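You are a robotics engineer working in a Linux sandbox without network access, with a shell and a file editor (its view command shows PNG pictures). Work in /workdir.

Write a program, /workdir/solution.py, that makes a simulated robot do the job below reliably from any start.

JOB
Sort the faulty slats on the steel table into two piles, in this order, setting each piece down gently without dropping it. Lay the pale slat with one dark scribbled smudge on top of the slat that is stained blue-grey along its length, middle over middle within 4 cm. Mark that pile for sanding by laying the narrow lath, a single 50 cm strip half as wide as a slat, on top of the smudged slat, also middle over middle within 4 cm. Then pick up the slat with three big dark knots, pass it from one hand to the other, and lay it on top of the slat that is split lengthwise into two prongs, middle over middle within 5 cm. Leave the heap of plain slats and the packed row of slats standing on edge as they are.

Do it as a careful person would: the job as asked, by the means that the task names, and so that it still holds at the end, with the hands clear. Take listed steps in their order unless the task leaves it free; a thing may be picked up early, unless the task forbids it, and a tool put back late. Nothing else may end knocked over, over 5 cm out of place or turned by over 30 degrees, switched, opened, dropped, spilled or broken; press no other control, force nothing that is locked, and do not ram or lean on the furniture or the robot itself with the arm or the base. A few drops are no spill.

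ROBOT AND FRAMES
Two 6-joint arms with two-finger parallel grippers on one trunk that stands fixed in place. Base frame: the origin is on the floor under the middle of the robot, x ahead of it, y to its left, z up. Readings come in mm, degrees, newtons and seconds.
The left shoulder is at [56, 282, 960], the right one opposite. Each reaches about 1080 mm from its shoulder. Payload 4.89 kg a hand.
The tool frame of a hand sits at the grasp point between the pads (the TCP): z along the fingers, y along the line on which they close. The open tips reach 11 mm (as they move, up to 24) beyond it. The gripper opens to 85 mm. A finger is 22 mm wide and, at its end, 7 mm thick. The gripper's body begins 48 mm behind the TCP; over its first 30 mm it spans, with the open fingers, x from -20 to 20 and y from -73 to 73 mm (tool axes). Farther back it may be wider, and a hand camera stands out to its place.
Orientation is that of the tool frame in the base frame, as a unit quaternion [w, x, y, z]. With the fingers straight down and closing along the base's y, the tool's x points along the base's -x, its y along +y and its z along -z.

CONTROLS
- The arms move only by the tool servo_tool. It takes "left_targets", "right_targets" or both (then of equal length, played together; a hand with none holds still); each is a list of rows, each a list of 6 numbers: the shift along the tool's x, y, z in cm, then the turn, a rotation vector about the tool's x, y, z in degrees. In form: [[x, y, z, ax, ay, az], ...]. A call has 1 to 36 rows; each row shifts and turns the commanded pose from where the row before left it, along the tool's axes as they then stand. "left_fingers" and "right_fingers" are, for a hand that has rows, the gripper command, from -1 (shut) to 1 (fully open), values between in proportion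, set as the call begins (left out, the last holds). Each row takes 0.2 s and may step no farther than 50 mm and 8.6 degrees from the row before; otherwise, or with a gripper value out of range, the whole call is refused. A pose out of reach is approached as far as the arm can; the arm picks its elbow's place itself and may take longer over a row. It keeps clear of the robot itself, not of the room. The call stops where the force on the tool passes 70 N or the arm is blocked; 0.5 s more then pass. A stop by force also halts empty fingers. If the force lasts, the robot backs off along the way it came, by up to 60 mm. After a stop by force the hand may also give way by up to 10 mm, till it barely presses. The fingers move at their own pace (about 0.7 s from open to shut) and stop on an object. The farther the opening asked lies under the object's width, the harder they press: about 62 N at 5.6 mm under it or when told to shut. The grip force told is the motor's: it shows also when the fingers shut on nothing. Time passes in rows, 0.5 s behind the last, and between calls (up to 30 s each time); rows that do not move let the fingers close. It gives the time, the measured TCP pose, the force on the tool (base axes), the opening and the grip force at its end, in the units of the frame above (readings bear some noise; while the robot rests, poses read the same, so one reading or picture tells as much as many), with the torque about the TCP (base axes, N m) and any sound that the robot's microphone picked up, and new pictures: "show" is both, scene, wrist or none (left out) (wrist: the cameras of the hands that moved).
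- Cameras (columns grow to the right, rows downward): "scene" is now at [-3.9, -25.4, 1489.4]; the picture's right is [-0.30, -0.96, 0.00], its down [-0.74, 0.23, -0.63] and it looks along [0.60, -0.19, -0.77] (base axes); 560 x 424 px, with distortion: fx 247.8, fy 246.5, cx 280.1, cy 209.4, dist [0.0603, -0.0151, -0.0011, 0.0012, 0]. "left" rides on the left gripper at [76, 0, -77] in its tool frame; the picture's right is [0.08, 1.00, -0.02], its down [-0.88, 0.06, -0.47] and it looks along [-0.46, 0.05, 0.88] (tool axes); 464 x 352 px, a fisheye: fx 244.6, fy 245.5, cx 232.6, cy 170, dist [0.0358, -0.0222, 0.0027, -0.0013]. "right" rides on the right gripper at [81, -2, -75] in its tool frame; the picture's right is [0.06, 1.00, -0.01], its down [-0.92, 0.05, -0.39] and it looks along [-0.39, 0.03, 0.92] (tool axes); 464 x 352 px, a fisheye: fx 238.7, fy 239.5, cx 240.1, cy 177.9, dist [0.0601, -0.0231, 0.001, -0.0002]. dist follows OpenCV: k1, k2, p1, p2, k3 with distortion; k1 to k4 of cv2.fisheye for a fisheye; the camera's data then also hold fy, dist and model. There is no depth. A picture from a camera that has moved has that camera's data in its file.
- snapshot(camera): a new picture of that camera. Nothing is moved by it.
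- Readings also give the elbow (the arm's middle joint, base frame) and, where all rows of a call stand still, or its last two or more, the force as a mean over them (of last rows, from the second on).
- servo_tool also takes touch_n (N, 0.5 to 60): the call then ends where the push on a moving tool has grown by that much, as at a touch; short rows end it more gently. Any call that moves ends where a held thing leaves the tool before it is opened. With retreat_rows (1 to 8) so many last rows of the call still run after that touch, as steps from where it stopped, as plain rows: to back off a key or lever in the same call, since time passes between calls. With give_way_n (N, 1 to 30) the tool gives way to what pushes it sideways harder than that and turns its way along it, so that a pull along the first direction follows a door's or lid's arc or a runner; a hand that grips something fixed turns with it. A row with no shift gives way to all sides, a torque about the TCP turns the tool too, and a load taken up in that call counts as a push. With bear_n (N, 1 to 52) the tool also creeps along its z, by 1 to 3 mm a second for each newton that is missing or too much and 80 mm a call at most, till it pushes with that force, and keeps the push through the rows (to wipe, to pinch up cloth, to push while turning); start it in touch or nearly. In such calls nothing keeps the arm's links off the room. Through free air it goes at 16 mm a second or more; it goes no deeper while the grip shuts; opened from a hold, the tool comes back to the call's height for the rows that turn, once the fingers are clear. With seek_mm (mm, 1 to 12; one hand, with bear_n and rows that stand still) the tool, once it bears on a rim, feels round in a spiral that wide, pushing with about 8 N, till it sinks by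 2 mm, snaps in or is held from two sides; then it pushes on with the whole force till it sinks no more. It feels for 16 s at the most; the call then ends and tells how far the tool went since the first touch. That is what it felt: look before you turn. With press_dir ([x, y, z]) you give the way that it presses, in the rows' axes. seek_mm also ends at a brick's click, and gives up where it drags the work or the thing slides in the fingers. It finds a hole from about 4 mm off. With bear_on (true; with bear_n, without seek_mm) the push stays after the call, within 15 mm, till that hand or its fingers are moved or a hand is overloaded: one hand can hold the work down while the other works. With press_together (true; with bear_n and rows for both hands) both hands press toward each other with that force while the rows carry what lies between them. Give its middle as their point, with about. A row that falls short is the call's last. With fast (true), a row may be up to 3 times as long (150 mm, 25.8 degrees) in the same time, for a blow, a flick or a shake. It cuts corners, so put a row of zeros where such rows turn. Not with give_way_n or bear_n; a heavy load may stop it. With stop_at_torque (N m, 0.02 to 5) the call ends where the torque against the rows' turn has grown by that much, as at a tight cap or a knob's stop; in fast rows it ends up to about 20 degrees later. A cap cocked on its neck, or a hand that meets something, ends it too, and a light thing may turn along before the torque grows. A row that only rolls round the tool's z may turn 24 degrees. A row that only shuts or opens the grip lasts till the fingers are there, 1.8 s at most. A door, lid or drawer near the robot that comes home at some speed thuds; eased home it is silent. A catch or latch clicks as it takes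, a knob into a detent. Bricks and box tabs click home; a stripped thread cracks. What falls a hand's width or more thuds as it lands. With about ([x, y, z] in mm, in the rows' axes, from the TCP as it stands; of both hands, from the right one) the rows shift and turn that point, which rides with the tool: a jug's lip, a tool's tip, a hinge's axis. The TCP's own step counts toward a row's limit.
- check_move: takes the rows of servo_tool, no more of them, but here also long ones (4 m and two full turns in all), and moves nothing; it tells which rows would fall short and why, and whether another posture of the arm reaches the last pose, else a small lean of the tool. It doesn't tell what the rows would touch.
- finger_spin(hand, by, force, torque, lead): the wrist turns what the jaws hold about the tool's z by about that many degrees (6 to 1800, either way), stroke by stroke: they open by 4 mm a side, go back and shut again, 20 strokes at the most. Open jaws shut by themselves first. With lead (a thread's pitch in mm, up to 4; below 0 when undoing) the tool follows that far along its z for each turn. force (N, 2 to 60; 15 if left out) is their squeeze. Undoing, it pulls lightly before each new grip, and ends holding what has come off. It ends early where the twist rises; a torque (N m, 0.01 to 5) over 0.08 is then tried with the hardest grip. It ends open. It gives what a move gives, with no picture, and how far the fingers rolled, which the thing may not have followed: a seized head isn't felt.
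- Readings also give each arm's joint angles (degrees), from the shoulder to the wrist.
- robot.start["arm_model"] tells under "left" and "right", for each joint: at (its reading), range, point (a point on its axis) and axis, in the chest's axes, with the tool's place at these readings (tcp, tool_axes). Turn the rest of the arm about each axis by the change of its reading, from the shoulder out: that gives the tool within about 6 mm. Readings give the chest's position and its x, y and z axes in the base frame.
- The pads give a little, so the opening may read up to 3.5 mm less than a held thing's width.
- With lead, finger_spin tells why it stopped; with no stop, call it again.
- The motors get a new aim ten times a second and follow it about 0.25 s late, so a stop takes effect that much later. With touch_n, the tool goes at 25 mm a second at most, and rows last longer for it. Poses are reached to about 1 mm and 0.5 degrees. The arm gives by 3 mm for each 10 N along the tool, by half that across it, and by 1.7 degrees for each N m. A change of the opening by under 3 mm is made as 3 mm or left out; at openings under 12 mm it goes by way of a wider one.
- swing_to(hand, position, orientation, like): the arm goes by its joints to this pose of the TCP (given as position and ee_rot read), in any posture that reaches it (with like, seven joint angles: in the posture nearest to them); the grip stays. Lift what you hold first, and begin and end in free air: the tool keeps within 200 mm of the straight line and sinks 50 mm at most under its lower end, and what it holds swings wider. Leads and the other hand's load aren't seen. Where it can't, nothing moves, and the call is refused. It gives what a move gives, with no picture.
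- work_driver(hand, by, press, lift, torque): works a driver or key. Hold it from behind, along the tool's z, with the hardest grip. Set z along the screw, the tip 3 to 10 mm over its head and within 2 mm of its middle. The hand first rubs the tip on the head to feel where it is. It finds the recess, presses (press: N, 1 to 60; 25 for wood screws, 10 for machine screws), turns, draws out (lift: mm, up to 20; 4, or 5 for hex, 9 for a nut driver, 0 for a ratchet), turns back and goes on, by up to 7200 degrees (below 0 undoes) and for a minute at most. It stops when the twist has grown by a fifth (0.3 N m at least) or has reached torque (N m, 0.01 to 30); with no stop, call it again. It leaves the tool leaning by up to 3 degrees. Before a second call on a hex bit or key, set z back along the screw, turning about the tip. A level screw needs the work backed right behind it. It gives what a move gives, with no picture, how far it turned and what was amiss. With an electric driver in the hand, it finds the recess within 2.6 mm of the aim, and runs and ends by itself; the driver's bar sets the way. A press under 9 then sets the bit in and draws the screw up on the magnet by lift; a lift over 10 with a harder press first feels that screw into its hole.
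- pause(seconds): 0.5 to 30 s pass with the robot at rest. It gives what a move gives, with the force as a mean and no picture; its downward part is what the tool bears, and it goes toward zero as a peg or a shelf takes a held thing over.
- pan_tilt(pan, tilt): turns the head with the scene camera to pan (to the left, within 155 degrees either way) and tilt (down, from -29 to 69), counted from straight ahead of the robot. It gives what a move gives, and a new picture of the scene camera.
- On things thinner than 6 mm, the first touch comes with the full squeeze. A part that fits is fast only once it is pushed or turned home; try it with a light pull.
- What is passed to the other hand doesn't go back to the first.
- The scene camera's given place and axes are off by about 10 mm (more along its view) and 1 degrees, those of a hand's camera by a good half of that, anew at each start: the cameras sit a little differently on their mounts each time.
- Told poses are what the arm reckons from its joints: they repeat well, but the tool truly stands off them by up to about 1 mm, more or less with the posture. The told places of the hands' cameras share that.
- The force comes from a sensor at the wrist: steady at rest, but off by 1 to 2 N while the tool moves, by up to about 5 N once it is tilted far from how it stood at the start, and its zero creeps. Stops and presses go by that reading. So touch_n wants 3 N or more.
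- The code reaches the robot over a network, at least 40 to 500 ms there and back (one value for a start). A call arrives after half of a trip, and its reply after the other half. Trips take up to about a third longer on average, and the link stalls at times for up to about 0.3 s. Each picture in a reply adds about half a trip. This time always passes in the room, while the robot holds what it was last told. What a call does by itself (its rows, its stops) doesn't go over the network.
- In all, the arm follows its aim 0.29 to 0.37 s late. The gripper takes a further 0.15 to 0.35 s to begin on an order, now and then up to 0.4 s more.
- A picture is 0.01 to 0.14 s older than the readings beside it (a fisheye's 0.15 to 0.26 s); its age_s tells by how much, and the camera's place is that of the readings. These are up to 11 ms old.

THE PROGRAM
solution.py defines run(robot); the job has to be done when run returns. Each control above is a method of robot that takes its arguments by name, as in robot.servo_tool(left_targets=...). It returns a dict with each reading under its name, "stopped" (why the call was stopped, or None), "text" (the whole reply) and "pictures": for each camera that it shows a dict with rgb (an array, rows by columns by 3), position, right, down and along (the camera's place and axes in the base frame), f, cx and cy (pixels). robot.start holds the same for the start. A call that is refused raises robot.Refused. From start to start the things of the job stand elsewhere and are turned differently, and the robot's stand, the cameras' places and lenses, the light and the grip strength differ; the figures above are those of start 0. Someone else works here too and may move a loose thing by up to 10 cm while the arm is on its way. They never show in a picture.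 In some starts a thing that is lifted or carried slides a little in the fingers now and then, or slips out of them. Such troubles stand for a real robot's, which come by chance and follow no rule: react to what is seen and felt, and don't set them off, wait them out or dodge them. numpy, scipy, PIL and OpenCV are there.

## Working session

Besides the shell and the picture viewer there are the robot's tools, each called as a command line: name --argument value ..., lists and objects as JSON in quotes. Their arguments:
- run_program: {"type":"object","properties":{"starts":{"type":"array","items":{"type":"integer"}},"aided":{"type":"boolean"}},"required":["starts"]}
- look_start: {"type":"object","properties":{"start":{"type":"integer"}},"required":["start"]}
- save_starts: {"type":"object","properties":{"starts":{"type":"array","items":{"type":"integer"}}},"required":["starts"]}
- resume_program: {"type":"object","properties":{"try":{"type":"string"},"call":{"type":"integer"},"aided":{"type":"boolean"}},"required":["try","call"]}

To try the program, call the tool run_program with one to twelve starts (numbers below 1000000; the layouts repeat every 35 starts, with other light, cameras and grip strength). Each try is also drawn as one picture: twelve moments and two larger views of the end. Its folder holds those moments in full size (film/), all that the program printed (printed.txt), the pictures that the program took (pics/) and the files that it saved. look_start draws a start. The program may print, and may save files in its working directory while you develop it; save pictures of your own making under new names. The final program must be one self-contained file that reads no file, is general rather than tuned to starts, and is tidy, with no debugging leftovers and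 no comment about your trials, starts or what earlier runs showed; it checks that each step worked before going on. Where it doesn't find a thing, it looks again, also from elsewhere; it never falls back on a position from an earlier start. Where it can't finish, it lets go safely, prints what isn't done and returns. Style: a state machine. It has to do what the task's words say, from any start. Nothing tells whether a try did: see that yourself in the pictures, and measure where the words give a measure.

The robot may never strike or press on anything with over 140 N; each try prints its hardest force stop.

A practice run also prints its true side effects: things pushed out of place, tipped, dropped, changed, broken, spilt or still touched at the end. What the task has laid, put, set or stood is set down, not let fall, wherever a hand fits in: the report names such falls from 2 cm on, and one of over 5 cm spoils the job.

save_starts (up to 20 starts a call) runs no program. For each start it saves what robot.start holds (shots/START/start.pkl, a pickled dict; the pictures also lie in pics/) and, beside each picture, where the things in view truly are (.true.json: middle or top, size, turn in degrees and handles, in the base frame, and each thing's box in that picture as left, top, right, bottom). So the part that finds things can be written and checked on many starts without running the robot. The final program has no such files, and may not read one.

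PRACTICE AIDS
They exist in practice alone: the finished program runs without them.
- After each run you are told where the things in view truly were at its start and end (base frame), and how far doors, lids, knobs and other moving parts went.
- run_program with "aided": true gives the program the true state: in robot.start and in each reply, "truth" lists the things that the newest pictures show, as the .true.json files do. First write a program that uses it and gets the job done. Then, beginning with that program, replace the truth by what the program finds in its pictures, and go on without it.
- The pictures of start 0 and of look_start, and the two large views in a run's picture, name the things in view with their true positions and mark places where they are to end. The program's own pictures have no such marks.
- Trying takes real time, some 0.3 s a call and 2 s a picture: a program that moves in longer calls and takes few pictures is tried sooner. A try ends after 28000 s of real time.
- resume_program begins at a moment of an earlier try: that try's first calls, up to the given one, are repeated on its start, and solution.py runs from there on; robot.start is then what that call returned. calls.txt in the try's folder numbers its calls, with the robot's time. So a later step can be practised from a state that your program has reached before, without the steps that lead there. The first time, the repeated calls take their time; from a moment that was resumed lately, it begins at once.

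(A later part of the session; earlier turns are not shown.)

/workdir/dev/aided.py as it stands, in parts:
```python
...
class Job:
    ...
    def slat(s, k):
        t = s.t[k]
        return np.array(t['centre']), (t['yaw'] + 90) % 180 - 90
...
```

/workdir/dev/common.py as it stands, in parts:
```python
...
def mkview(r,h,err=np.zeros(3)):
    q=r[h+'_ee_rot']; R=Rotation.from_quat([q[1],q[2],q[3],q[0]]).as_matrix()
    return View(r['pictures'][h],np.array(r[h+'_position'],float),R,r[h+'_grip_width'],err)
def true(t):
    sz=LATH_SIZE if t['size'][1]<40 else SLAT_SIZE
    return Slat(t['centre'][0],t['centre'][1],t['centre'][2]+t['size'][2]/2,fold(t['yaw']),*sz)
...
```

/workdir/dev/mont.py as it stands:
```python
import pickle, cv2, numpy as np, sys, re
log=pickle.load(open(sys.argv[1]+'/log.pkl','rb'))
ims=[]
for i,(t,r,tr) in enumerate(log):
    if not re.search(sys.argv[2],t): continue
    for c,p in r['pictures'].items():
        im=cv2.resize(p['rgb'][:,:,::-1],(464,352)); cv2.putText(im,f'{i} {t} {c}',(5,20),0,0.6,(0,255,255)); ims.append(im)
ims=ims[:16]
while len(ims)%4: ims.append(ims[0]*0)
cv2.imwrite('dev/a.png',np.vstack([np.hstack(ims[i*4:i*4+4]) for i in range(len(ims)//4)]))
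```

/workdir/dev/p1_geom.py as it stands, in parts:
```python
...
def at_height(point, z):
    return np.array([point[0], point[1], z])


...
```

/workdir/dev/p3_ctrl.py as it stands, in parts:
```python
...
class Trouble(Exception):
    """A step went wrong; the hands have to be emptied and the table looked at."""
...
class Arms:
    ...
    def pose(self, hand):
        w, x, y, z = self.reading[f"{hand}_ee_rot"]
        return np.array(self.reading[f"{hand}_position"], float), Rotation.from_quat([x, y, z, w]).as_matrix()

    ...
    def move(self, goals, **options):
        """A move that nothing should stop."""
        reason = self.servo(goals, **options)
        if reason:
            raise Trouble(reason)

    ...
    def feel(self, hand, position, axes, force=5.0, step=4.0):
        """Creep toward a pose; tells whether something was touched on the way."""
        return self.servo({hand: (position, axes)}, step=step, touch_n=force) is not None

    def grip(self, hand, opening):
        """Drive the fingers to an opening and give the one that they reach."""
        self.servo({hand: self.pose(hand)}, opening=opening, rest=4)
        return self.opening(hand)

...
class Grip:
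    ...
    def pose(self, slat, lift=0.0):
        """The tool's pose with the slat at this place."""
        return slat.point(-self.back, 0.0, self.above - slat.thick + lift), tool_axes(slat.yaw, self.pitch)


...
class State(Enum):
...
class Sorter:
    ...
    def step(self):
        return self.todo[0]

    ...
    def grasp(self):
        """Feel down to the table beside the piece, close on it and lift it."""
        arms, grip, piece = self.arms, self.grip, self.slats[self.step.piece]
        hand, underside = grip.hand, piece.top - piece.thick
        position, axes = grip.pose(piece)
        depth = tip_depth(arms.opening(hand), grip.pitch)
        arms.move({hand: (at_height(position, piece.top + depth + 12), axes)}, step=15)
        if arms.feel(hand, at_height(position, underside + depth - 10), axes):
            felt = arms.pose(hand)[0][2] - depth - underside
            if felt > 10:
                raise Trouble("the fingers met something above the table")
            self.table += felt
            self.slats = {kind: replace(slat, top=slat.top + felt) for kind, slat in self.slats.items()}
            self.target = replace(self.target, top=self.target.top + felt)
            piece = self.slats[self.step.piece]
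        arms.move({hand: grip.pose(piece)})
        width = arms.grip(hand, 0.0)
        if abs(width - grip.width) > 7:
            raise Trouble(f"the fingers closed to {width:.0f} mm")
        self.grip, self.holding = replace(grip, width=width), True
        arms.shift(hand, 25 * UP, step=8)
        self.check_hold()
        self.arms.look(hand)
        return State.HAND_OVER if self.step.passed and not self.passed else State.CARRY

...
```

```bash
cd /workdir; head -30 runs/005_start13/trace.txt | cut -c1-420; echo; grep -- '^-- \(loc\|appr\)' runs/005_start15/trace.txt | cut -c1-420; ls shots/13 shots/13/pics; python3 - <<'E'
import json,glob
for s in (13,15):
    d=json.load(open(glob.glob(f'/workdir/shots/{s}/pics/*scene*.true.json')[0]))
    for t in (d if isinstance(d,list) else d['things']):
        print(s,{k:t[k] for k in t if k!='box'})
E
```

```text
-- survey table None  
1 1.0 survey l 1 [479.2, 354.4, 1079.9] F [-0.1, 0.0, 0.3] T [0.01, -0.02, 0.01] w 85.1 0.1
1 1.0 survey r 1 [604.1, -134.2, 1080.5] F [0.2, -0.7, 0.3] T [0.11, 0.04, 0.0] w 85.1 0.0
2 3.2 survey l 7 [660.0, 330.0, 1080.1] F [0.2, 0.2, 0.0] T [-0.02, 0.04, 0.01] w 85.1 0.0
2 3.2 survey r 7 [659.5, 30.2, 1079.4] F [-0.3, 0.1, 0.4] T [0.0, -0.03, -0.01] w 85.1 0.0
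5 5.6 survey l 5 [659.7, 219.8, 1079.6] F [0.3, 0.3, 0.1] T [-0.04, 0.06, 0.0] w 85.1 0.1
5 5.6 survey r 5 [660.3, -80.2, 1080.2] F [-0.2, 0.1, 0.7] T [0.0, -0.01, -0.01] w 85.1 0.1
8 8.1 survey l 5 [659.9, 109.9, 1080.2] F [0.2, 0.3, -0.2] T [-0.04, 0.04, 0.01] w 85.1 0.0
8 8.1 survey r 5 [659.4, -190.1, 1079.9] F [0.0, -0.2, 0.7] T [0.03, 0.02, -0.01] w 85.1 0.1
-- locate table 800.1 {'split': [811.8, 39.6, 820.1, 7.6, 416.0], 'lath': [795.6, 115.5, 819.1, 5.8, 493.0], 'smudged': [799.7, 200.7, 820.1, 7.5, 418.0], 'blue': [794.9, 301.6, 820.1, 5.6, 408.0], 'knotty': [825.8, -59.2, 820.1, 8.4, 410.0]} 
11 13.7 locate r 7 [558.5, -419.0, 1080.2] F [0.6, 0.3, 0.4] T [-0.04, 0.1, -0.01] w 85.1 0.0
12 15.9 locate l 7 [630.6, 285.9, 1060.2] F [0.3, -0.2, -0.2] T [0.05, 0.05, -0.01] w 85.1 0.0
14 18.2 locate l 5 [636.1, 178.5, 1059.9] F [0.2, 0.4, 0.0] T [-0.04, 0.04, 0.01] w 85.1 0.0
-- approach table 800.1 {'split': [811.8, 39.6, 820.1, 7.6, 416.0], 'lath': [795.6, 115.5, 819.1, 5.8, 493.0], 'smudged': [798.1, 201.8, 820.1, 7.2, 413.0], 'blue': [791.8, 302.5, 820.1, 5.5, 404.0], 'knotty': [825.8, -59.2, 820.1, 8.4, 410.0]} Grip(hand='left', pitch=0, back=0.0, above=np.float64(22.86495942570204), width=57.0)
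16 20.7 approach l 6 [799.3, 203.3, 933.3] F [0.2, 0.0, 0.0] T [0.0, 0.02, 0.02] w 70.4 0.1
17 22.5 approach l 5 [797.6, 201.1, 868.3] F [0.4, -0.1, 0.1] T [0.02, 0.06, 0.01] w 70.4 0.1
-- grasp table 800.1  
19 24.0 grasp l 2 [797.8, 205.1, 847.9] F [0.3, 0.0, -0.1] T [0.01, 0.05, 0.0] w 70.4 0.0
20 27.1 grasp l 11 [797.7, 204.8, 806.6] F [0.1, 0.1, 0.3] T [0.0, 0.01, 0.01] w 70.4 0.1
21 28.1 grasp l 1 [797.6, 205.7, 822.7] F [0.4, 0.1, -0.4] T [0.0, 0.08, 0.01] w 70.4 0.1
22 30.5 grasp l 5 [797.7, 205.6, 823.1] F [0.2, -0.4, -0.4] T [0.07, 0.04, 0.0] w 56.0 31.4
23 32.2 grasp l 4 [797.5, 205.6, 847.2] F [-0.2, 0.0, -3.2] T [0.01, -0.02, 0.0] w 56.0 31.9
-- carry table 800.1  
25 33.9 carry l 3 [788.0, 203.9, 868.4] F [0.2, 0.2, -3.1] T [-0.02, 0.04, 0.0] w 56.0 31.3
26 35.9 carry l 6 [774.5, 293.7, 867.4] F [0.2, -0.2, -2.8] T [0.03, 0.02, 0.0] w 56.0 31.2
-- set_down table 800.1  
27 37.2 set_down l 2 [774.5, 293.1, 857.3] F [0.0, 0.0, -2.5] T [0.01, 0.0, 0.01] w 56.0 31.7
29 40.5 set_down l 13 [774.3, 293.5, 841.0] F [-0.4, 0.0, -2.3] T [-0.02, 0.01, 0.01] w 56.0 31.4 stopped in row 11 (left hand): the force on the tool changed by as much as was asked; the commanded pose now l
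30 42.7 set_down l 5 [774.5, 293.4, 840.9] F [0.1, 0.2, 0.0] T [-0.03, 0.02, 0.03] w 66.4 0.0
31 44.7 set_down l 5 [774.3, 293.4, 911.2] F [-0.2, 0.2, -0.3] T [-0.01, -0.02, -0.01] w 66.4 0.1

-- locate table 775.3 {'smudged': [822.8, 155.2, 795.3, 2.0, 411.0], 'blue': [825.2, 260.9, 795.3, 0.0, 404.0], 'knotty': [854.7, -97.9, 795.3, 5.3, 414.0], 'lath': [822.6, 71.6, 794.3, 1.9, 492.0], 'split': [840.6, -3.1, 795.3, -0.2, 415.0]} 
-- approach table 775.3 {'smudged': [829.8, 156.1, 795.3, 2.0, 416.0], 'blue': [831.2, 262.9, 795.3, 0.1, 410.0], 'knotty': [854.7, -97.9, 795.3, 5.3, 414.0], 'lath': [822.6, 71.6, 794.3, 1.9, 492.0], 'split': [840.6, -3.1, 795.3, -0.2, 415.0]} Grip(hand='left', pitch=0, back=0.0, above=np.float64(22.86495942570204), width=57.0)
-- locate table 774.2 {'smudged': [812.7, 254.1, 814.2, 0.2, 415.0], 'blue': [831.2, 262.9, 794.2, 0.1, 410.0], 'knotty': [854.7, -97.9, 794.2, 5.3, 414.0], 'lath': [822.6, 71.6, 793.2, 1.9, 492.0], 'split': [840.6, -3.1, 794.2, -0.2, 415.0]} 
-- approach table 774.2 {'smudged': [813.2, 254.0, 814.2, 0.2, 415.0], 'blue': [831.2, 262.9, 794.2, 0.1, 410.0], 'knotty': [854.7, -97.9, 794.2, 5.3, 414.0], 'lath': [822.5, 73.7, 793.2, 2.5, 494.0], 'split': [840.6, -3.1, 794.2, -0.2, 415.0]} Grip(hand='left', pitch=0, back=0.0, above=np.float64(27.132140026808848), width=28.0)
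-- locate table 774.0 {'smudged': [813.2, 254.0, 814.0, 0.2, 415.0], 'blue': [831.2, 262.9, 794.0, 0.1, 410.0], 'knotty': [854.7, -97.9, 794.0, 5.3, 414.0], 'lath': [792.2, 253.9, 833.0, 0.2, 494.0], 'split': [840.6, -3.1, 794.0, -0.2, 415.0]} 
-- approach table 774.0 {'smudged': [813.2, 254.0, 814.0, 0.2, 415.0], 'blue': [831.2, 262.9, 794.0, 0.1, 410.0], 'knotty': [860.5, -95.3, 794.0, 5.2, 420.0], 'lath': [792.2, 253.9, 833.0, 0.2, 494.0], 'split': [846.1, -1.5, 794.0, -0.3, 423.0]} Grip(hand='right', pitch=20, back=48.0, above=np.float64(25.42917736112604), width=57.0)
shots/13:
pics
start.pkl

shots/13/pics:
000_left.json
000_left.png
000_left.true.json
000_right.json
000_right.png
000_right.true.json
000_scene.json
000_scene.png
000_scene.true.json
13 {'name': 'grubby slat', 'centre': [798.0, 204.0, 802.0], 'size': [420.0, 56.0, 20.0], 'yaw': 7.0, 'tilt': 1, 'foot_top_z': [789.0, 815.0]}
13 {'name': 'blue-stained slat', 'centre': [797.0, 305.0, 799.0], 'size': [420.0, 56.0, 20.0], 'yaw': 6.0, 'tilt': 0, 'foot_top_z': [789.0, 809.0]}
13 {'name': 'narrow lath', 'centre': [797.0, 118.0, 801.0], 'size': [500.0, 28.0, 17.0], 'yaw': 6.0, 'tilt': 1, 'foot_top_z': [792.0, 810.0]}
13 {'name': 'slat with big knots', 'centre': [834.0, -61.0, 799.0], 'size': [420.0, 56.0, 20.0], 'yaw': 9.0, 'tilt': 0, 'foot_top_z': [789.0, 809.0]}
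13 {'name': 'split slat', 'centre': [813.0, 44.0, 801.0], 'size': [420.0, 61.0, 20.0], 'yaw': 9.0, 'tilt': 3, 'foot_top_z': [789.0, 812.0]}
13 {'name': 'stacked slat', 'centre': [658.0, 434.0, 867.0], 'size': [489.0, 20.0, 52.0], 'yaw': 6.0, 'tilt': 0, 'foot_top_z': [841.0, 893.0]}
13 {'name': 'stacked slat', 'centre': [677.0, 396.0, 869.0], 'size': [402.0, 18.0, 54.0], 'yaw': 6.0, 'tilt': 0, 'foot_top_z': [841.0, 896.0]}
13 {'name': 'stacked slat', 'centre': [679.0, 416.0, 868.0], 'size': [464.0, 19.0, 53.0], 'yaw': 6.0, 'tilt': 0, 'foot_top_z': [841.0, 894.0]}
13 {'name': 'stacked slat', 'centre': [665.0, 475.0, 868.0], 'size': [442.0, 19.0, 53.0], 'yaw': 6.0, 'tilt': 0, 'foot_top_z': [841.0, 894.0]}
13 {'name': 'stacked slat', 'centre': [703.0, 380.0, 868.0], 'size': [450.0, 19.0, 52.0], 'yaw': 6.0, 'tilt': 0, 'foot_top_z': [841.0, 894.0]}
13 {'name': 'stacked slat', 'centre': [682.0, 457.0, 868.0], 'size': [480.0, 19.0, 52.0], 'yaw': 6.0, 'tilt': 0, 'foot_top_z': [841.0, 894.0]}
13 {'name': 'stacked slat', 'centre': [673.0, 495.0, 868.0], 'size': [499.0, 19.0, 53.0], 'yaw': 6.0, 'tilt': 0, 'foot_top_z': [841.0, 895.0]}
13 {'name': 'stacked slat', 'centre': [673.0, 515.0, 868.0], 'size': [492.0, 19.0, 54.0], 'yaw': 6.0, 'tilt': 0, 'foot_top_z': [841.0, 895.0]}
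13 {'name': 'stacked slat', 'centre': [667.0, 534.0, 868.0], 'size': [426.0, 18.0, 54.0], 'yaw': 6.0, 'tilt': 0, 'foot_top_z': [841.0, 895.0]}
13 {'name': 'stacked slat', 'centre': [675.0, 436.0, 815.0], 'size': [515.0, 20.0, 52.0], 'yaw': 6.0, 'tilt': 0, 'foot_top_z': [789.0, 841.0]}
13 {'name': 'stacked slat', 'centre': [697.0, 418.0, 815.0], 'size': [468.0, 20.0, 52.0], 'yaw': 6.0, 'tilt': 0, 'foot_top_z': [789.0, 841.0]}
15 {'name': 'grubby slat', 'centre': [830.0, 155.0, 787.0], 'size': [420.0, 56.0, 20.0], 'yaw': 2.0, 'tilt': 3, 'foot_top_z': [774.0, 799.0]}
15 {'name': 'blue-stained slat', 'centre': [834.0, 262.0, 784.0], 'size': [420.0, 56.0, 20.0], 'yaw': 0.0, 'tilt': 0, 'foot_top_z': [774.0, 794.0]}
15 {'name': 'narrow lath', 'centre': [823.0, 73.0, 786.0], 'size': [500.0, 28.0, 17.0], 'yaw': 2.0, 'tilt': 1, 'foot_top_z': [777.0, 794.0]}
15 {'name': 'slat with big knots', 'centre': [857.0, -95.0, 784.0], 'size': [420.0, 56.0, 20.0], 'yaw': 6.0, 'tilt': 0, 'foot_top_z': [774.0, 794.0]}
15 {'name': 'split slat', 'centre': [840.0, 1.0, 786.0], 'size': [420.0, 61.0, 20.0], 'yaw': 1.0, 'tilt': 3, 'foot_top_z': [774.0, 797.0]}
15 {'name': 'stacked slat', 'centre': [705.0, 397.0, 852.0], 'size': [489.0, 20.0, 52.0], 'yaw': 2.0, 'tilt': 0, 'foot_top_z': [826.0, 878.0]}
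15 {'name': 'stacked slat', 'centre': [722.0, 358.0, 854.0], 'size': [402.0, 18.0, 54.0], 'yaw': 2.0, 'tilt': 0, 'foot_top_z': [826.0, 881.0]}
15 {'name': 'stacked slat', 'centre': [725.0, 378.0, 853.0], 'size': [464.0, 19.0, 53.0], 'yaw': 2.0, 'tilt': 0, 'foot_top_z': [826.0, 879.0]}
15 {'name': 'stacked slat', 'centre': [747.0, 340.0, 853.0], 'size': [450.0, 19.0, 52.0], 'yaw': 2.0, 'tilt': 0, 'foot_top_z': [826.0, 879.0]}
15 {'name': 'stacked slat', 'centre': [715.0, 437.0, 853.0], 'size': [442.0, 19.0, 53.0], 'yaw': 2.0, 'tilt': 0, 'foot_top_z': [826.0, 879.0]}
15 {'name': 'stacked slat', 'centre': [732.0, 418.0, 853.0], 'size': [480.0, 19.0, 52.0], 'yaw': 2.0, 'tilt': 0, 'foot_top_z': [826.0, 879.0]}
15 {'name': 'stacked slat', 'centre': [724.0, 457.0, 853.0], 'size': [499.0, 19.0, 53.0], 'yaw': 2.0, 'tilt': 0, 'foot_top_z': [826.0, 880.0]}
15 {'name': 'stacked slat', 'centre': [726.0, 477.0, 853.0], 'size': [492.0, 19.0, 54.0], 'yaw': 2.0, 'tilt': 0, 'foot_top_z': [826.0, 880.0]}
15 {'name': 'stacked slat', 'centre': [722.0, 496.0, 853.0], 'size': [426.0, 18.0, 54.0], 'yaw': 2.0, 'tilt': 0, 'foot_top_z': [826.0, 880.0]}
15 {'name': 'stacked slat', 'centre': [723.0, 398.0, 800.0], 'size': [515.0, 20.0, 52.0], 'yaw': 2.0, 'tilt': 0, 'foot_top_z': [774.0, 826.0]}
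15 {'name': 'stacked slat', 'centre': [749.0, 340.0, 800.0], 'size': [446.0, 19.0, 52.0], 'yaw': 2.0, 'tilt': 0, 'foot_top_z': [774.0, 826.0]}
```

```bash
cd /workdir; python3 - <<'E'
p='dev/p3_ctrl.py'; s=open(p).read()
old=s[s.index("        if arms.feel(hand, at_height(position, underside + depth - 10), axes):"):s.index("        arms.move({hand: grip.pose(piece)})")]
new='''        if not arms.feel(hand, at_height(position, underside + depth - 35), axes):
            raise Trouble("the fingers found no table")
        felt = arms.pose(hand)[0][2] - depth - underside
        if felt > 14:
            raise Trouble("the fingers met something above the table")
        self.table += felt
        self.slats = {kind: replace(slat, top=slat.top + felt) for kind, slat in self.slats.items()}
        self.target = replace(self.target, top=self.target.top + felt)
        piece = self.slats[self.step.piece]
        if abs(felt) > 3:
            return State.LOCATE
'''
s=s.replace(old,new); open(p,'w').write(s)
E
cat dev/p1_geom.py dev/p2_vision.py dev/p3_ctrl.py dev/p4_log.py > solution.py; python3 -c "import solution"
```

```text
(no output)
```

run_program --starts '[14,16,17,18,19,35,36,37]'

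```text
start 14: the program ran to its end; ended at 181 s after 102 calls; force stops 0; side effects: none; picture: runs/006_start14/film.png
truly, at the start (base frame, mm): grubby slat middle [793.0, 42.0, 773.0], turned 2.0 degrees; blue-stained slat middle [799.0, 129.0, 771.0], turned 1.0 degrees; narrow lath middle [783.0, -49.0, 772.0], turned 0.0 degrees; slat with big knots middle [804.0, -215.0, 771.0], turned 2.0 degrees; split slat middle [796.0, -124.0, 772.0], turned -3.0 degrees; stacked slat middle [696.0, 237.0, 839.0], turned 0.0 degrees; stacked slat middle [682.0, 276.0, 838.0], turned 0.0 degrees; stacked slat middle [700.0, 256.0, 838.0], turned 0.0 degrees; stacked slat middle [725.0, 209.0, 838.0], turned 2.0 degrees; stacked slat middle [693.0, 315.0, 838.0], turned 0.0 degrees; stacked slat middle [708.0, 295.0, 838.0], turned 0.0 degrees; wooden slat middle [835.0, -412.0, 780.0], turned 19.0 degrees; stacked slat middle [703.0, 334.0, 839.0], turned 0.0 degrees; stacked slat middle [699.0, 276.0, 787.0], turned 0.0 degrees; stacked slat middle [727.0, 209.0, 787.0], turned 2.0 degrees; stacked slat middle [705.0, 354.0, 839.0], turned 0.0 degrees
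truly, at the end (base frame, mm): grubby slat middle [780.0, 121.0, 791.0], turned 1.0 degrees; blue-stained slat middle [799.0, 129.0, 771.0], turned 1.0 degrees; narrow lath middle [758.0, 122.0, 809.0], turned 1.0 degrees; slat with big knots middle [790.0, -125.0, 792.0], turned 176.0 degrees; split slat middle [796.0, -124.0, 772.0], turned -3.0 degrees; short wide slat middle [638.0, 558.0, 873.0], turned 12.0 degrees; short wooden slat middle [621.0, 610.0, 886.0], turned 12.0 degrees; stacked slat middle [702.0, 373.0, 839.0], turned 0.0 degrees; stacked slat middle [709.0, 470.0, 838.0], turned 0.0 degrees; stacked slat middle [705.0, 354.0, 839.0], turned 0.0 degrees; stacked slat middle [724.0, 431.0, 838.0], turned 0.0 degrees; stacked slat middle [726.0, 411.0, 838.0], turned 0.0 degrees; stacked slat middle [703.0, 334.0, 839.0], turned 0.0 degrees; stacked slat middle [693.0, 315.0, 838.0], turned 0.0 degrees; stacked slat middle [716.0, 490.0, 838.0], turned 0.0 degrees; stacked slat middle [713.0, 509.0, 838.0], turned 0.0 degrees
smudged on blue: 21 mm
lath on smudged: 21 mm
knotty on split: 10 mm

start 16: the program ran to its end; ended at 152 s after 92 calls; force stops 0; side effects: none; picture: runs/006_start16/film.png
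truly, at the start (base frame, mm): grubby slat middle [841.0, 175.0, 799.0], turned 2.0 degrees; blue-stained slat middle [824.0, 270.0, 797.0], turned 4.0 degrees; narrow lath middle [825.0, 82.0, 799.0], turned 7.0 degrees; slat with big knots middle [858.0, -94.0, 797.0], turned 6.0 degrees; split slat middle [843.0, 8.0, 797.0], turned 5.0 degrees; stacked slat middle [702.0, 359.0, 867.0], turned 7.0 degrees; stacked slat middle [728.0, 343.0, 865.0], turned 7.0 degrees; stacked slat middle [704.0, 379.0, 866.0], turned 7.0 degrees; stacked slat middle [683.0, 396.0, 865.0], turned 7.0 degrees; stacked slat middle [707.0, 419.0, 866.0], turned 7.0 degrees; stacked slat middle [690.0, 437.0, 866.0], turned 7.0 degrees; stacked slat middle [697.0, 458.0, 866.0], turned 7.0 degrees; stacked slat middle [731.0, 343.0, 813.0], turned 7.0 degrees; stacked slat middle [735.0, 363.0, 813.0], turned 7.0 degrees; stacked slat middle [722.0, 381.0, 813.0], turned 7.0 degrees; stacked slat middle [697.0, 478.0, 866.0], turned 7.0 degrees
truly, at the end (base frame, mm): grubby slat middle [805.0, 260.0, 817.0], turned 4.0 degrees; blue-stained slat middle [824.0, 270.0, 797.0], turned 4.0 degrees; narrow lath middle [785.0, 259.0, 839.0], turned 3.0 degrees; slat with big knots middle [827.0, 6.0, 817.0], turned -176.0 degrees; split slat middle [843.0, 8.0, 797.0], turned 5.0 degrees; stacked slat middle [683.0, 396.0, 865.0], turned 7.0 degrees; stacked slat middle [690.0, 437.0, 866.0], turned 7.0 degrees; stacked slat middle [697.0, 458.0, 866.0], turned 7.0 degrees; stacked slat middle [707.0, 419.0, 866.0], turned 7.0 degrees; stacked slat middle [697.0, 478.0, 866.0], turned 7.0 degrees; stacked slat middle [704.0, 379.0, 866.0], turned 7.0 degrees; stacked slat middle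 [691.0, 497.0, 866.0], turned 7.0 degrees; stacked slat middle [702.0, 359.0, 867.0], turned 7.0 degrees; stacked slat middle [728.0, 343.0, 865.0], turned 7.0 degrees; stacked slat middle [711.0, 538.0, 866.0], turned 7.0 degrees; stacked slat middle [726.0, 520.0, 865.0], turned 7.0 degrees
smudged on blue: 19 mm
lath on smudged: 21 mm
knotty on split: 18 mm

start 17: the program ran to its end; ended at 169 s after 92 calls; force stops 0; side effects: none; picture: runs/006_start17/film.png
truly, at the start (base frame, mm): grubby slat middle [833.0, 137.0, 783.0], turned 10.0 degrees; blue-stained slat middle [824.0, 224.0, 781.0], turned 10.0 degrees; narrow lath middle [826.0, 53.0, 782.0], turned 6.0 degrees; slat with big knots middle [842.0, -133.0, 781.0], turned -177.0 degrees; split slat middle [851.0, -31.0, 781.0], turned 7.0 degrees; stacked slat middle [687.0, 369.0, 849.0], turned 6.0 degrees; stacked slat middle [694.0, 409.0, 849.0], turned 6.0 degrees; stacked slat middle [712.0, 391.0, 849.0], turned 6.0 degrees; stacked slat middle [708.0, 351.0, 849.0], turned 6.0 degrees; stacked slat middle [702.0, 430.0, 849.0], turned 6.0 degrees; stacked slat middle [706.0, 331.0, 850.0], turned 6.0 degrees; stacked slat middle [702.0, 450.0, 850.0], turned 6.0 degrees; stacked slat middle [697.0, 469.0, 850.0], turned 6.0 degrees; stacked slat middle [732.0, 314.0, 849.0], turned 6.0 degrees; stacked slat middle [705.0, 370.0, 797.0], turned 6.0 degrees; stacked slat middle [732.0, 492.0, 849.0], turned 6.0 degrees
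truly, at the end (base frame, mm): grubby slat middle [803.0, 220.0, 801.0], turned 10.0 degrees; blue-stained slat middle [824.0, 224.0, 781.0], turned 10.0 degrees; narrow lath middle [783.0, 216.0, 819.0], turned 10.0 degrees; slat with big knots middle [837.0, -35.0, 801.0], turned 6.0 degrees; split slat middle [851.0, -31.0, 781.0], turned 7.0 degrees; stacked slat middle [694.0, 409.0, 849.0], turned 6.0 degrees; stacked slat middle [687.0, 369.0, 849.0], turned 6.0 degrees; stacked slat middle [702.0, 430.0, 849.0], turned 6.0 degrees; stacked slat middle [702.0, 450.0, 850.0], turned 6.0 degrees; stacked slat middle [697.0, 469.0, 850.0], turned 6.0 degrees; stacked slat middle [712.0, 391.0, 849.0], turned 6.0 degrees; stacked slat middle [708.0, 351.0, 849.0], turned 6.0 degrees; stacked slat middle [706.0, 331.0, 850.0], turned 6.0 degrees; stacked slat middle [717.0, 510.0, 849.0], turned 6.0 degrees; stacked slat middle [732.0, 492.0, 849.0], turned 6.0 degrees; stacked slat middle [712.0, 530.0, 849.0], turned 6.0 degrees
smudged on blue: 20 mm
lath on smudged: 21 mm
knotty on split: 18 mm

start 18: the program ran to its end; ended at 176 s after 102 calls; force stops 0; side effects: none; picture: runs/006_start18/film.png
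truly, at the start (base frame, mm): grubby slat middle [872.0, 135.0, 794.0], turned 2.0 degrees; blue-stained slat middle [856.0, 229.0, 792.0], turned 2.0 degrees; narrow lath middle [858.0, 40.0, 793.0], turned 4.0 degrees; slat with big knots middle [900.0, -125.0, 792.0], turned 6.0 degrees; split slat middle [882.0, -34.0, 794.0], turned 3.0 degrees; stacked slat middle [730.0, 360.0, 860.0], turned 4.0 degrees; stacked slat middle [747.0, 322.0, 861.0], turned 4.0 degrees; stacked slat middle [750.0, 342.0, 861.0], turned 4.0 degrees; stacked slat middle [739.0, 401.0, 861.0], turned 4.0 degrees; stacked slat middle [756.0, 382.0, 860.0], turned 4.0 degrees; stacked slat middle [773.0, 304.0, 860.0], turned 4.0 degrees; stacked slat middle [747.0, 421.0, 861.0], turned 4.0 degrees; stacked slat middle [748.0, 441.0, 861.0], turned 4.0 degrees; stacked slat middle [743.0, 460.0, 861.0], turned 4.0 degrees; stacked slat middle [747.0, 361.0, 808.0], turned 4.0 degrees; stacked slat middle [769.0, 343.0, 808.0], turned 4.0 degrees
truly, at the end (base frame, mm): grubby slat middle [836.0, 220.0, 812.0], turned 2.0 degrees; blue-stained slat middle [856.0, 229.0, 792.0], turned 2.0 degrees; narrow lath middle [813.0, 221.0, 831.0], turned 2.0 degrees; slat with big knots middle [845.0, -39.0, 813.0], turned -178.0 degrees; split slat middle [882.0, -34.0, 794.0], turned 3.0 degrees; stacked slat middle [739.0, 401.0, 861.0], turned 4.0 degrees; stacked slat middle [730.0, 360.0, 860.0], turned 4.0 degrees; stacked slat middle [747.0, 421.0, 861.0], turned 4.0 degrees; stacked slat middle [743.0, 460.0, 861.0], turned 4.0 degrees; stacked slat middle [748.0, 441.0, 861.0], turned 4.0 degrees; stacked slat middle [756.0, 382.0, 860.0], turned 4.0 degrees; stacked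 slat middle [750.0, 342.0, 861.0], turned 4.0 degrees; stacked slat middle [747.0, 322.0, 861.0], turned 4.0 degrees; short wide slat middle [664.0, 643.0, 896.0], turned 17.0 degrees; stacked slat middle [765.0, 501.0, 860.0], turned 4.0 degrees; stacked slat middle [761.0, 520.0, 860.0], turned 4.0 degrees
smudged on blue: 20 mm
lath on smudged: 21 mm
knotty on split: 31 mm

start 19: the program ran to its end; ended at 167 s after 102 calls; force stops 0; side effects: none; picture: runs/006_start19/film.png
truly, at the start (base frame, mm): grubby slat middle [852.0, 119.0, 770.0], turned 2.0 degrees; blue-stained slat middle [845.0, 221.0, 768.0], turned 2.0 degrees; narrow lath middle [829.0, 43.0, 769.0], turned 2.0 degrees; slat with big knots middle [865.0, -129.0, 768.0], turned 7.0 degrees; split slat middle [851.0, -34.0, 769.0], turned 4.0 degrees; stacked slat middle [727.0, 401.0, 835.0], turned 2.0 degrees; stacked slat middle [717.0, 361.0, 835.0], turned 2.0 degrees; stacked slat middle [743.0, 382.0, 835.0], turned 2.0 degrees; stacked slat middle [736.0, 421.0, 835.0], turned 2.0 degrees; stacked slat middle [736.0, 342.0, 835.0], turned 2.0 degrees; stacked slat middle [737.0, 440.0, 836.0], turned 2.0 degrees; stacked slat middle [731.0, 323.0, 836.0], turned 2.0 degrees; stacked slat middle [734.0, 459.0, 836.0], turned 2.0 degrees; stacked slat middle [757.0, 299.0, 835.0], turned 3.0 degrees; stacked slat middle [770.0, 479.0, 835.0], turned 2.0 degrees; stacked slat middle [756.0, 498.0, 835.0], turned 2.0 degrees
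truly, at the end (base frame, mm): grubby slat middle [827.0, 213.0, 788.0], turned 2.0 degrees; blue-stained slat middle [845.0, 221.0, 768.0], turned 2.0 degrees; narrow lath middle [806.0, 212.0, 806.0], turned 2.0 degrees; slat with big knots middle [845.0, -37.0, 789.0], turned -178.0 degrees; split slat middle [852.0, -34.0, 769.0], turned 4.0 degrees; stacked slat middle [717.0, 361.0, 835.0], turned 2.0 degrees; stacked slat middle [727.0, 401.0, 835.0], turned 2.0 degrees; stacked slat middle [736.0, 421.0, 835.0], turned 2.0 degrees; stacked slat middle [734.0, 459.0, 836.0], turned 2.0 degrees; stacked slat middle [737.0, 440.0, 836.0], turned 2.0 degrees; stacked slat middle [743.0, 382.0, 835.0], turned 2.0 degrees; stacked slat middle [736.0, 342.0, 835.0], turned 2.0 degrees; stacked slat middle [731.0, 323.0, 836.0], turned 2.0 degrees; short wide slat middle [663.0, 642.0, 870.0], turned 15.0 degrees; stacked slat middle [756.0, 498.0, 835.0], turned 2.0 degrees; stacked slat middle [753.0, 518.0, 835.0], turned 2.0 degrees
smudged on blue: 20 mm
lath on smudged: 21 mm
knotty on split: 9 mm

start 35: the program ran to its end; ended at 157 s after 92 calls; force stops 0; side effects: none; picture: runs/006_start35/film.png
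truly, at the start (base frame, mm): grubby slat middle [877.0, 74.0, 789.0], turned -1.0 degrees; blue-stained slat middle [871.0, 158.0, 786.0], turned 0.0 degrees; narrow lath middle [855.0, -18.0, 787.0], turned -1.0 degrees; slat with big knots middle [878.0, -189.0, 786.0], turned 0.0 degrees; split slat middle [868.0, -109.0, 786.0], turned -1.0 degrees; stacked slat middle [771.0, 273.0, 855.0], turned -1.0 degrees; stacked slat middle [758.0, 313.0, 854.0], turned -1.0 degrees; stacked slat middle [776.0, 292.0, 855.0], turned -1.0 degrees; stacked slat middle [795.0, 253.0, 854.0], turned -1.0 degrees; stacked slat middle [785.0, 332.0, 854.0], turned -1.0 degrees; stacked slat middle [770.0, 352.0, 855.0], turned -1.0 degrees; stacked slat middle [781.0, 372.0, 855.0], turned -1.0 degrees; stacked slat middle [798.0, 253.0, 802.0], turned -1.0 degrees; stacked slat middle [775.0, 312.0, 802.0], turned -1.0 degrees; stacked slat middle [783.0, 391.0, 855.0], turned -1.0 degrees; stacked slat middle [795.0, 292.0, 802.0], turned -1.0 degrees
truly, at the end (base frame, mm): grubby slat middle [849.0, 158.0, 806.0], turned 0.0 degrees; blue-stained slat middle [871.0, 158.0, 786.0], turned 0.0 degrees; narrow lath middle [828.0, 159.0, 825.0], turned 0.0 degrees; slat with big knots middle [852.0, -110.0, 806.0], turned 179.0 degrees; split slat middle [868.0, -109.0, 786.0], turned -1.0 degrees; short wide slat middle [718.0, 600.0, 890.0], turned 11.0 degrees; stacked slat middle [780.0, 411.0, 855.0], turned -1.0 degrees; stacked slat middle [770.0, 352.0, 855.0], turned -1.0 degrees; stacked slat middle [783.0, 391.0, 855.0], turned -1.0 degrees; stacked slat middle [758.0, 313.0, 854.0], turned -1.0 degrees; stacked slat middle [781.0, 372.0, 855.0], turned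 -1.0 degrees; short wooden slat middle [702.0, 653.0, 903.0], turned 11.0 degrees; stacked slat middle [785.0, 332.0, 854.0], turned -1.0 degrees; stacked slat middle [789.0, 509.0, 854.0], turned -1.0 degrees; stacked slat middle [805.0, 449.0, 854.0], turned -1.0 degrees; stacked slat middle [803.0, 469.0, 854.0], turned -1.0 degrees
smudged on blue: 18 mm
lath on smudged: 21 mm
knotty on split: 19 mm

start 36: the program ran to its end; ended at 147 s after 92 calls; force stops 0; side effects: none; picture: runs/006_start36/film.png
truly, at the start (base frame, mm): grubby slat middle [872.0, -7.0, 776.0], turned 0.0 degrees; blue-stained slat middle [870.0, 82.0, 774.0], turned 3.0 degrees; narrow lath middle [848.0, -81.0, 775.0], turned -2.0 degrees; slat with big knots middle [868.0, -250.0, 774.0], turned 0.0 degrees; split slat middle [858.0, -163.0, 774.0], turned 0.0 degrees; stacked slat middle [770.0, 207.0, 842.0], turned -2.0 degrees; stacked slat middle [757.0, 247.0, 841.0], turned -2.0 degrees; stacked slat middle [775.0, 226.0, 841.0], turned -2.0 degrees; stacked slat middle [790.0, 183.0, 841.0], turned -4.0 degrees; stacked slat middle [785.0, 265.0, 841.0], turned -2.0 degrees; stacked slat middle [770.0, 285.0, 841.0], turned -2.0 degrees; stacked slat middle [781.0, 304.0, 841.0], turned -2.0 degrees; stacked slat middle [793.0, 182.0, 789.0], turned -4.0 degrees; stacked slat middle [775.0, 246.0, 789.0], turned -2.0 degrees; stacked slat middle [793.0, 225.0, 789.0], turned -2.0 degrees; stacked slat middle [803.0, 206.0, 789.0], turned -2.0 degrees
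truly, at the end (base frame, mm): grubby slat middle [848.0, 81.0, 793.0], turned 2.0 degrees; blue-stained slat middle [870.0, 82.0, 774.0], turned 3.0 degrees; narrow lath middle [828.0, 81.0, 812.0], turned 2.0 degrees; slat with big knots middle [831.0, -164.0, 793.0], turned 179.0 degrees; split slat middle [858.0, -163.0, 774.0], turned 0.0 degrees; short wide slat middle [723.0, 530.0, 876.0], turned 11.0 degrees; short wooden slat middle [707.0, 582.0, 889.0], turned 11.0 degrees; stacked slat middle [791.0, 440.0, 841.0], turned -2.0 degrees; stacked slat middle [781.0, 343.0, 841.0], turned -2.0 degrees; stacked slat middle [798.0, 459.0, 841.0], turned -2.0 degrees; stacked slat middle [783.0, 324.0, 842.0], turned -2.0 degrees; stacked slat middle [796.0, 478.0, 841.0], turned -2.0 degrees; stacked slat middle [805.0, 400.0, 841.0], turned -2.0 degrees; stacked slat middle [781.0, 304.0, 841.0], turned -2.0 degrees; stacked slat middle [806.0, 380.0, 841.0], turned -2.0 degrees; stacked slat middle [770.0, 285.0, 841.0], turned -2.0 degrees
smudged on blue: 21 mm
lath on smudged: 21 mm
knotty on split: 26 mm

start 37: the program ran to its end; ended at 139 s after 92 calls; force stops 0; side effects: none; picture: runs/006_start37/film.png
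truly, at the start (base frame, mm): grubby slat middle [825.0, 72.0, 787.0], turned -1.0 degrees; blue-stained slat middle [809.0, 155.0, 785.0], turned 1.0 degrees; narrow lath middle [798.0, -22.0, 786.0], turned 0.0 degrees; slat with big knots middle [810.0, -200.0, 785.0], turned 2.0 degrees; split slat middle [804.0, -107.0, 786.0], turned 3.0 degrees; stacked slat middle [692.0, 304.0, 853.0], turned 0.0 degrees; stacked slat middle [707.0, 265.0, 854.0], turned 0.0 degrees; stacked slat middle [711.0, 284.0, 853.0], turned 0.0 degrees; stacked slat middle [703.0, 344.0, 853.0], turned 0.0 degrees; stacked slat middle [719.0, 325.0, 853.0], turned 0.0 degrees; stacked slat middle [731.0, 246.0, 853.0], turned 0.0 degrees; stacked slat middle [713.0, 364.0, 854.0], turned 0.0 degrees; stacked slat middle [715.0, 384.0, 854.0], turned 0.0 degrees; stacked slat middle [712.0, 403.0, 854.0], turned 0.0 degrees; stacked slat middle [709.0, 304.0, 801.0], turned 0.0 degrees; stacked slat middle [729.0, 284.0, 801.0], turned 0.0 degrees
truly, at the end (base frame, mm): grubby slat middle [788.0, 157.0, 805.0], turned 1.0 degrees; blue-stained slat middle [809.0, 155.0, 785.0], turned 1.0 degrees; narrow lath middle [767.0, 157.0, 824.0], turned 2.0 degrees; slat with big knots middle [792.0, -108.0, 806.0], turned -177.0 degrees; split slat middle [804.0, -108.0, 786.0], turned 3.0 degrees; short wide slat middle [645.0, 590.0, 889.0], turned 13.0 degrees; stacked slat middle [712.0, 403.0, 854.0], turned 0.0 degrees; stacked slat middle [715.0, 384.0, 854.0], turned 0.0 degrees; stacked slat middle [703.0, 344.0, 853.0], turned 0.0 degrees; stacked slat middle [713.0, 364.0, 854.0], turned 0.0 degrees; stacked slat middle [736.0, 442.0, 853.0], turned 0.0 degrees;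 stacked slat middle [692.0, 304.0, 853.0], turned 0.0 degrees; stacked slat middle [718.0, 502.0, 853.0], turned 0.0 degrees; stacked slat middle [733.0, 462.0, 853.0], turned 0.0 degrees; short wooden slat middle [627.0, 643.0, 902.0], turned 13.0 degrees; stacked slat middle [719.0, 325.0, 853.0], turned 0.0 degrees
smudged on blue: 21 mm
lath on smudged: 21 mm
knotty on split: 13 mm
```

```bash
cd /workdir; for s in 18 36 14 19; do echo == $s; grep -- '^-- appr' runs/006_start$s/trace.txt | tail -1 | cut -c1-300;  grep -- '^-- locate' runs/006_start$s/trace.txt | head -2 | cut -c1-24; done; ls runs/006_start18 runs/006_start18/pics | head -20; python3 dev/mont.py runs/006_start18 'knotty'
```

```text
== 18
-- approach table 783.0 {'split': [872.2, -36.6, 803.0, 2.1, 408.0], 'smudged': [829.8, 221.8, 823.0, 1.3, 414.0], 'blue': [849.1, 229.3, 803.0, 1.7, 412.0], 'knotty': [887.7, -126.0, 803.0, 6.4, 407.0], 'lath': [808.8, 221.3, 842.0, 1.3, 492.0]} Grip(hand='right', pitch=20, back=48.0, above=np.floa
-- locate table 780.0 {'
-- locate table 783.1 {'
== 36
-- approach table 764.2 {'knotty': [861.5, -249.6, 784.2, -0.1, 406.0], 'split': [850.7, -164.1, 784.2, -1.5, 407.0], 'smudged': [845.9, 81.4, 804.2, 2.1, 411.0], 'lath': [824.9, 80.6, 823.2, 2.1, 489.0], 'blue': [865.9, 82.1, 784.2, 2.7, 409.0]} Grip(hand='right', pitch=20, back=48.0, above=np.floa
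-- locate table 764.4 {'
-- locate table 764.4 {'
== 14
-- approach table 761.0 {'blue': [804.5, 128.6, 781.0, 1.5, 415.0], 'split': [800.1, -124.7, 781.0, -4.0, 417.0], 'knotty': [807.3, -213.5, 781.0, 1.4, 414.0], 'lath': [763.6, 122.1, 820.0, 1.3, 498.0], 'smudged': [784.6, 122.5, 801.0, 1.3, 421.0]} Grip(hand='right', pitch=20, back=48.0, above=np.fl
-- locate table 768.8 {'
-- locate table 761.4 {'
== 19
-- approach table 757.7 {'smudged': [826.1, 212.4, 797.7, 2.0, 412.0], 'lath': [805.2, 211.7, 816.7, 2.0, 490.0], 'blue': [844.4, 219.5, 777.7, 2.1, 409.0], 'split': [854.8, -36.2, 777.7, 3.2, 414.0], 'knotty': [868.6, -129.4, 777.7, 7.1, 413.0]} Grip(hand='right', pitch=20, back=48.0, above=np.floa
-- locate table 760.8 {'
-- locate table 757.7 {'
runs/006_start18:
calls.txt
film
film.png
log.pkl
pics
printed.txt
solution.py
trace.txt

runs/006_start18/pics:
000_left.json
000_left.png
000_right.json
000_right.png
000_scene.json
000_scene.png
003_left.json
003_left.png
004_right.json
```

View /workdir/dev/a.png

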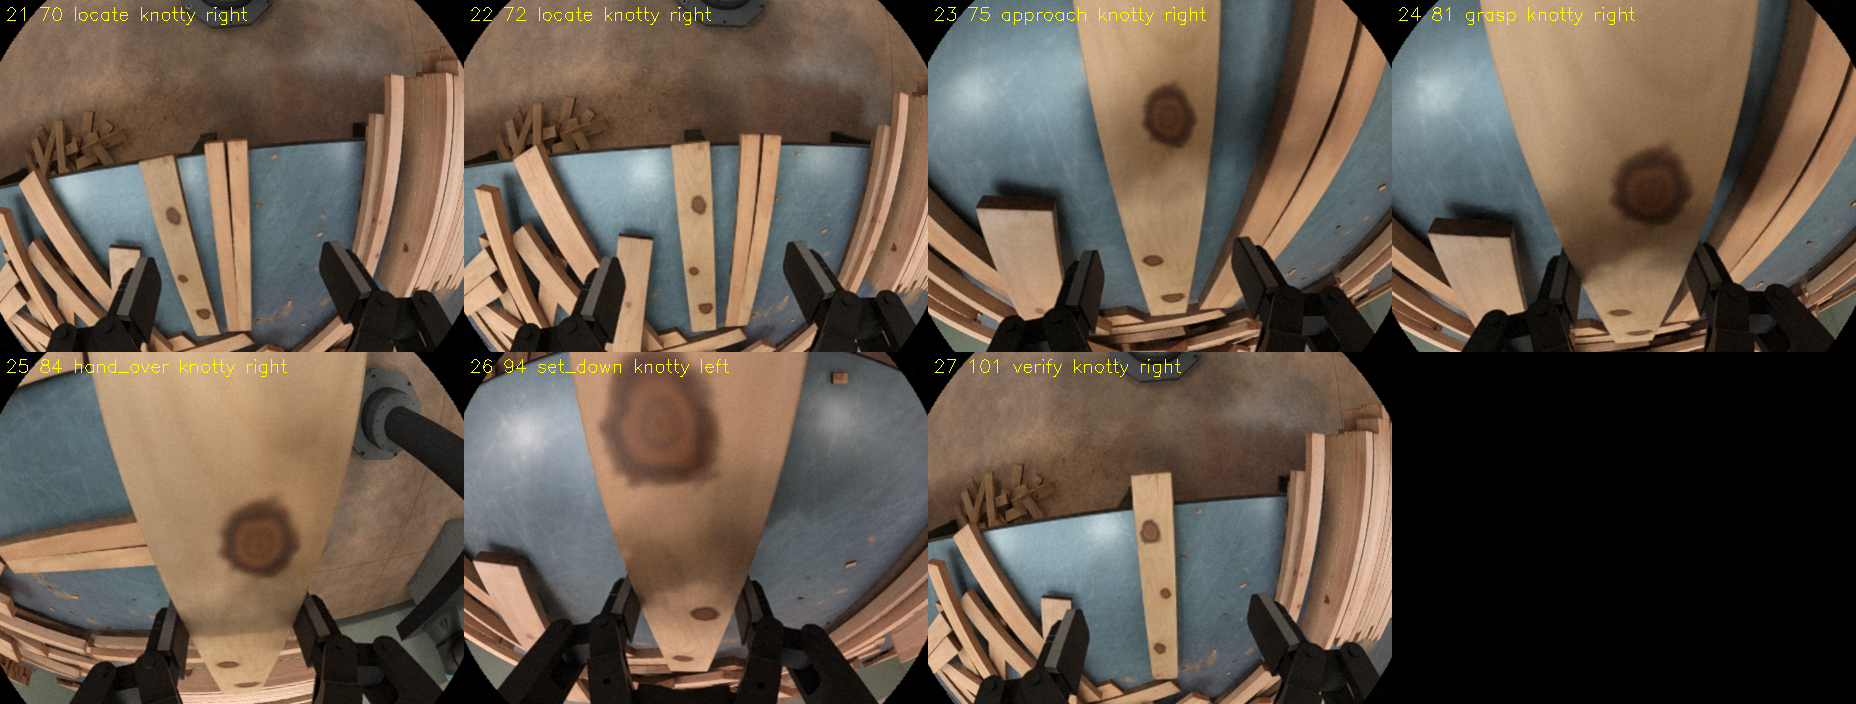

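save_starts --starts '[35,36,37]'

```text
shots/35: start.pkl, pics/000_scene.true.json, pics/000_right.true.json, pics/000_left.true.json
shots/36: start.pkl, pics/000_scene.true.json, pics/000_right.true.json, pics/000_left.true.json
shots/37: start.pkl, pics/000_scene.true.json, pics/000_right.true.json, pics/000_left.true.json
```

```bash
cd /workdir/dev; cat >> common.py <<'E'

import json
NAMES={'grubby slat':'smudged','blue-stained slat':'blue','narrow lath':'lath','slat with big knots':'knotty','split slat':'split'}
def start_truth(n):
    out={}
    for f in glob.glob(f'/workdir/shots/{n}/pics/*.true.json'):
        d=json.load(open(f))
        for t in (d if isinstance(d,list) else d['things']):
            if t['name'] in NAMES: out[NAMES[t['name']]]=t
    return out
def entry_view(e):
    t,r,x=e; h=list(r['pictures'])[0]
    return h,mkview(r,h,x['err'][h])
E
python3 - <<'E'
from common import *
for n in list(range(20))+[35,36,37]:
    print(n,{k:t['size'] for k,t in sorted(start_truth(n).items())})
E
```

```text
0 {'blue': [420.0, 56.0, 20.0], 'knotty': [420.0, 56.0, 20.0], 'lath': [500.0, 28.0, 17.0], 'smudged': [420.0, 56.0, 20.0], 'split': [420.0, 61.0, 20.0]}
1 {'blue': [414.0, 55.0, 20.0], 'knotty': [414.0, 55.0, 20.0], 'lath': [492.0, 28.0, 17.0], 'smudged': [414.0, 55.0, 20.0], 'split': [414.0, 60.0, 20.0]}
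2 {'blue': [420.0, 56.0, 20.0], 'knotty': [420.0, 56.0, 20.0], 'lath': [500.0, 28.0, 17.0], 'smudged': [420.0, 56.0, 20.0], 'split': [420.0, 61.0, 20.0]}
3 {'blue': [420.0, 56.0, 20.0], 'knotty': [420.0, 56.0, 20.0], 'lath': [500.0, 28.0, 17.0], 'smudged': [420.0, 56.0, 20.0], 'split': [420.0, 61.0, 20.0]}
4 {'blue': [426.0, 57.0, 20.0], 'knotty': [426.0, 57.0, 20.0], 'lath': [508.0, 28.0, 17.0], 'smudged': [426.0, 57.0, 20.0], 'split': [427.0, 62.0, 20.0]}
5 {'blue': [420.0, 56.0, 20.0], 'knotty': [420.0, 56.0, 20.0], 'lath': [500.0, 28.0, 17.0], 'smudged': [420.0, 56.0, 20.0], 'split': [420.0, 61.0, 20.0]}
6 {'blue': [420.0, 56.0, 20.0], 'knotty': [420.0, 56.0, 20.0], 'lath': [500.0, 28.0, 17.0], 'smudged': [420.0, 56.0, 20.0], 'split': [420.0, 61.0, 20.0]}
7 {'blue': [420.0, 56.0, 20.0], 'knotty': [420.0, 56.0, 20.0], 'lath': [500.0, 28.0, 17.0], 'smudged': [420.0, 56.0, 20.0], 'split': [420.0, 61.0, 20.0]}
8 {'blue': [420.0, 56.0, 20.0], 'knotty': [420.0, 56.0, 20.0], 'lath': [500.0, 28.0, 17.0], 'smudged': [420.0, 56.0, 20.0], 'split': [420.0, 61.0, 20.0]}
9 {'blue': [420.0, 56.0, 20.0], 'knotty': [420.0, 56.0, 20.0], 'lath': [500.0, 28.0, 17.0], 'smudged': [420.0, 56.0, 20.0], 'split': [420.0, 61.0, 20.0]}
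10 {'blue': [420.0, 56.0, 20.0], 'knotty': [420.0, 56.0, 20.0], 'lath': [500.0, 28.0, 17.0], 'smudged': [420.0, 56.0, 20.0], 'split': [420.0, 61.0, 20.0]}
11 {'blue': [420.0, 56.0, 20.0], 'knotty': [420.0, 56.0, 20.0], 'lath': [500.0, 28.0, 17.0], 'smudged': [420.0, 56.0, 20.0], 'split': [420.0, 61.0, 20.0]}
12 {'blue': [420.0, 56.0, 20.0], 'knotty': [420.0, 56.0, 20.0], 'lath': [500.0, 28.0, 17.0], 'smudged': [420.0, 56.0, 20.0], 'split': [420.0, 61.0, 20.0]}
13 {'blue': [420.0, 56.0, 20.0], 'knotty': [420.0, 56.0, 20.0], 'lath': [500.0, 28.0, 17.0], 'smudged': [420.0, 56.0, 20.0], 'split': [420.0, 61.0, 20.0]}
14 {'blue': [414.0, 55.0, 20.0], 'knotty': [414.0, 55.0, 20.0], 'lath': [492.0, 28.0, 17.0], 'smudged': [414.0, 55.0, 20.0], 'split': [414.0, 60.0, 20.0]}
15 {'blue': [420.0, 56.0, 20.0], 'knotty': [420.0, 56.0, 20.0], 'lath': [500.0, 28.0, 17.0], 'smudged': [420.0, 56.0, 20.0], 'split': [420.0, 61.0, 20.0]}
16 {'blue': [420.0, 56.0, 20.0], 'knotty': [420.0, 56.0, 20.0], 'lath': [500.0, 28.0, 17.0], 'smudged': [420.0, 56.0, 20.0], 'split': [420.0, 61.0, 20.0]}
17 {'blue': [420.0, 56.0, 20.0], 'knotty': [420.0, 56.0, 20.0], 'lath': [500.0, 28.0, 17.0], 'smudged': [420.0, 56.0, 20.0], 'split': [420.0, 61.0, 20.0]}
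18 {'blue': [420.0, 56.0, 20.0], 'knotty': [420.0, 56.0, 20.0], 'lath': [500.0, 28.0, 17.0], 'smudged': [420.0, 56.0, 20.0], 'split': [420.0, 61.0, 20.0]}
19 {'blue': [413.0, 55.0, 20.0], 'knotty': [413.0, 55.0, 20.0], 'lath': [492.0, 28.0, 17.0], 'smudged': [413.0, 55.0, 20.0], 'split': [414.0, 60.0, 20.0]}
35 {'blue': [420.0, 56.0, 20.0], 'knotty': [420.0, 56.0, 20.0], 'lath': [500.0, 28.0, 17.0], 'smudged': [420.0, 56.0, 20.0], 'split': [420.0, 61.0, 20.0]}
36 {'blue': [414.0, 55.0, 20.0], 'knotty': [414.0, 55.0, 20.0], 'lath': [492.0, 28.0, 17.0], 'smudged': [414.0, 55.0, 20.0], 'split': [414.0, 60.0, 20.0]}
37 {'blue': [420.0, 56.0, 20.0], 'knotty': [420.0, 56.0, 20.0], 'lath': [500.0, 28.0, 17.0], 'smudged': [420.0, 56.0, 20.0], 'split': [420.0, 61.0, 20.0]}
```

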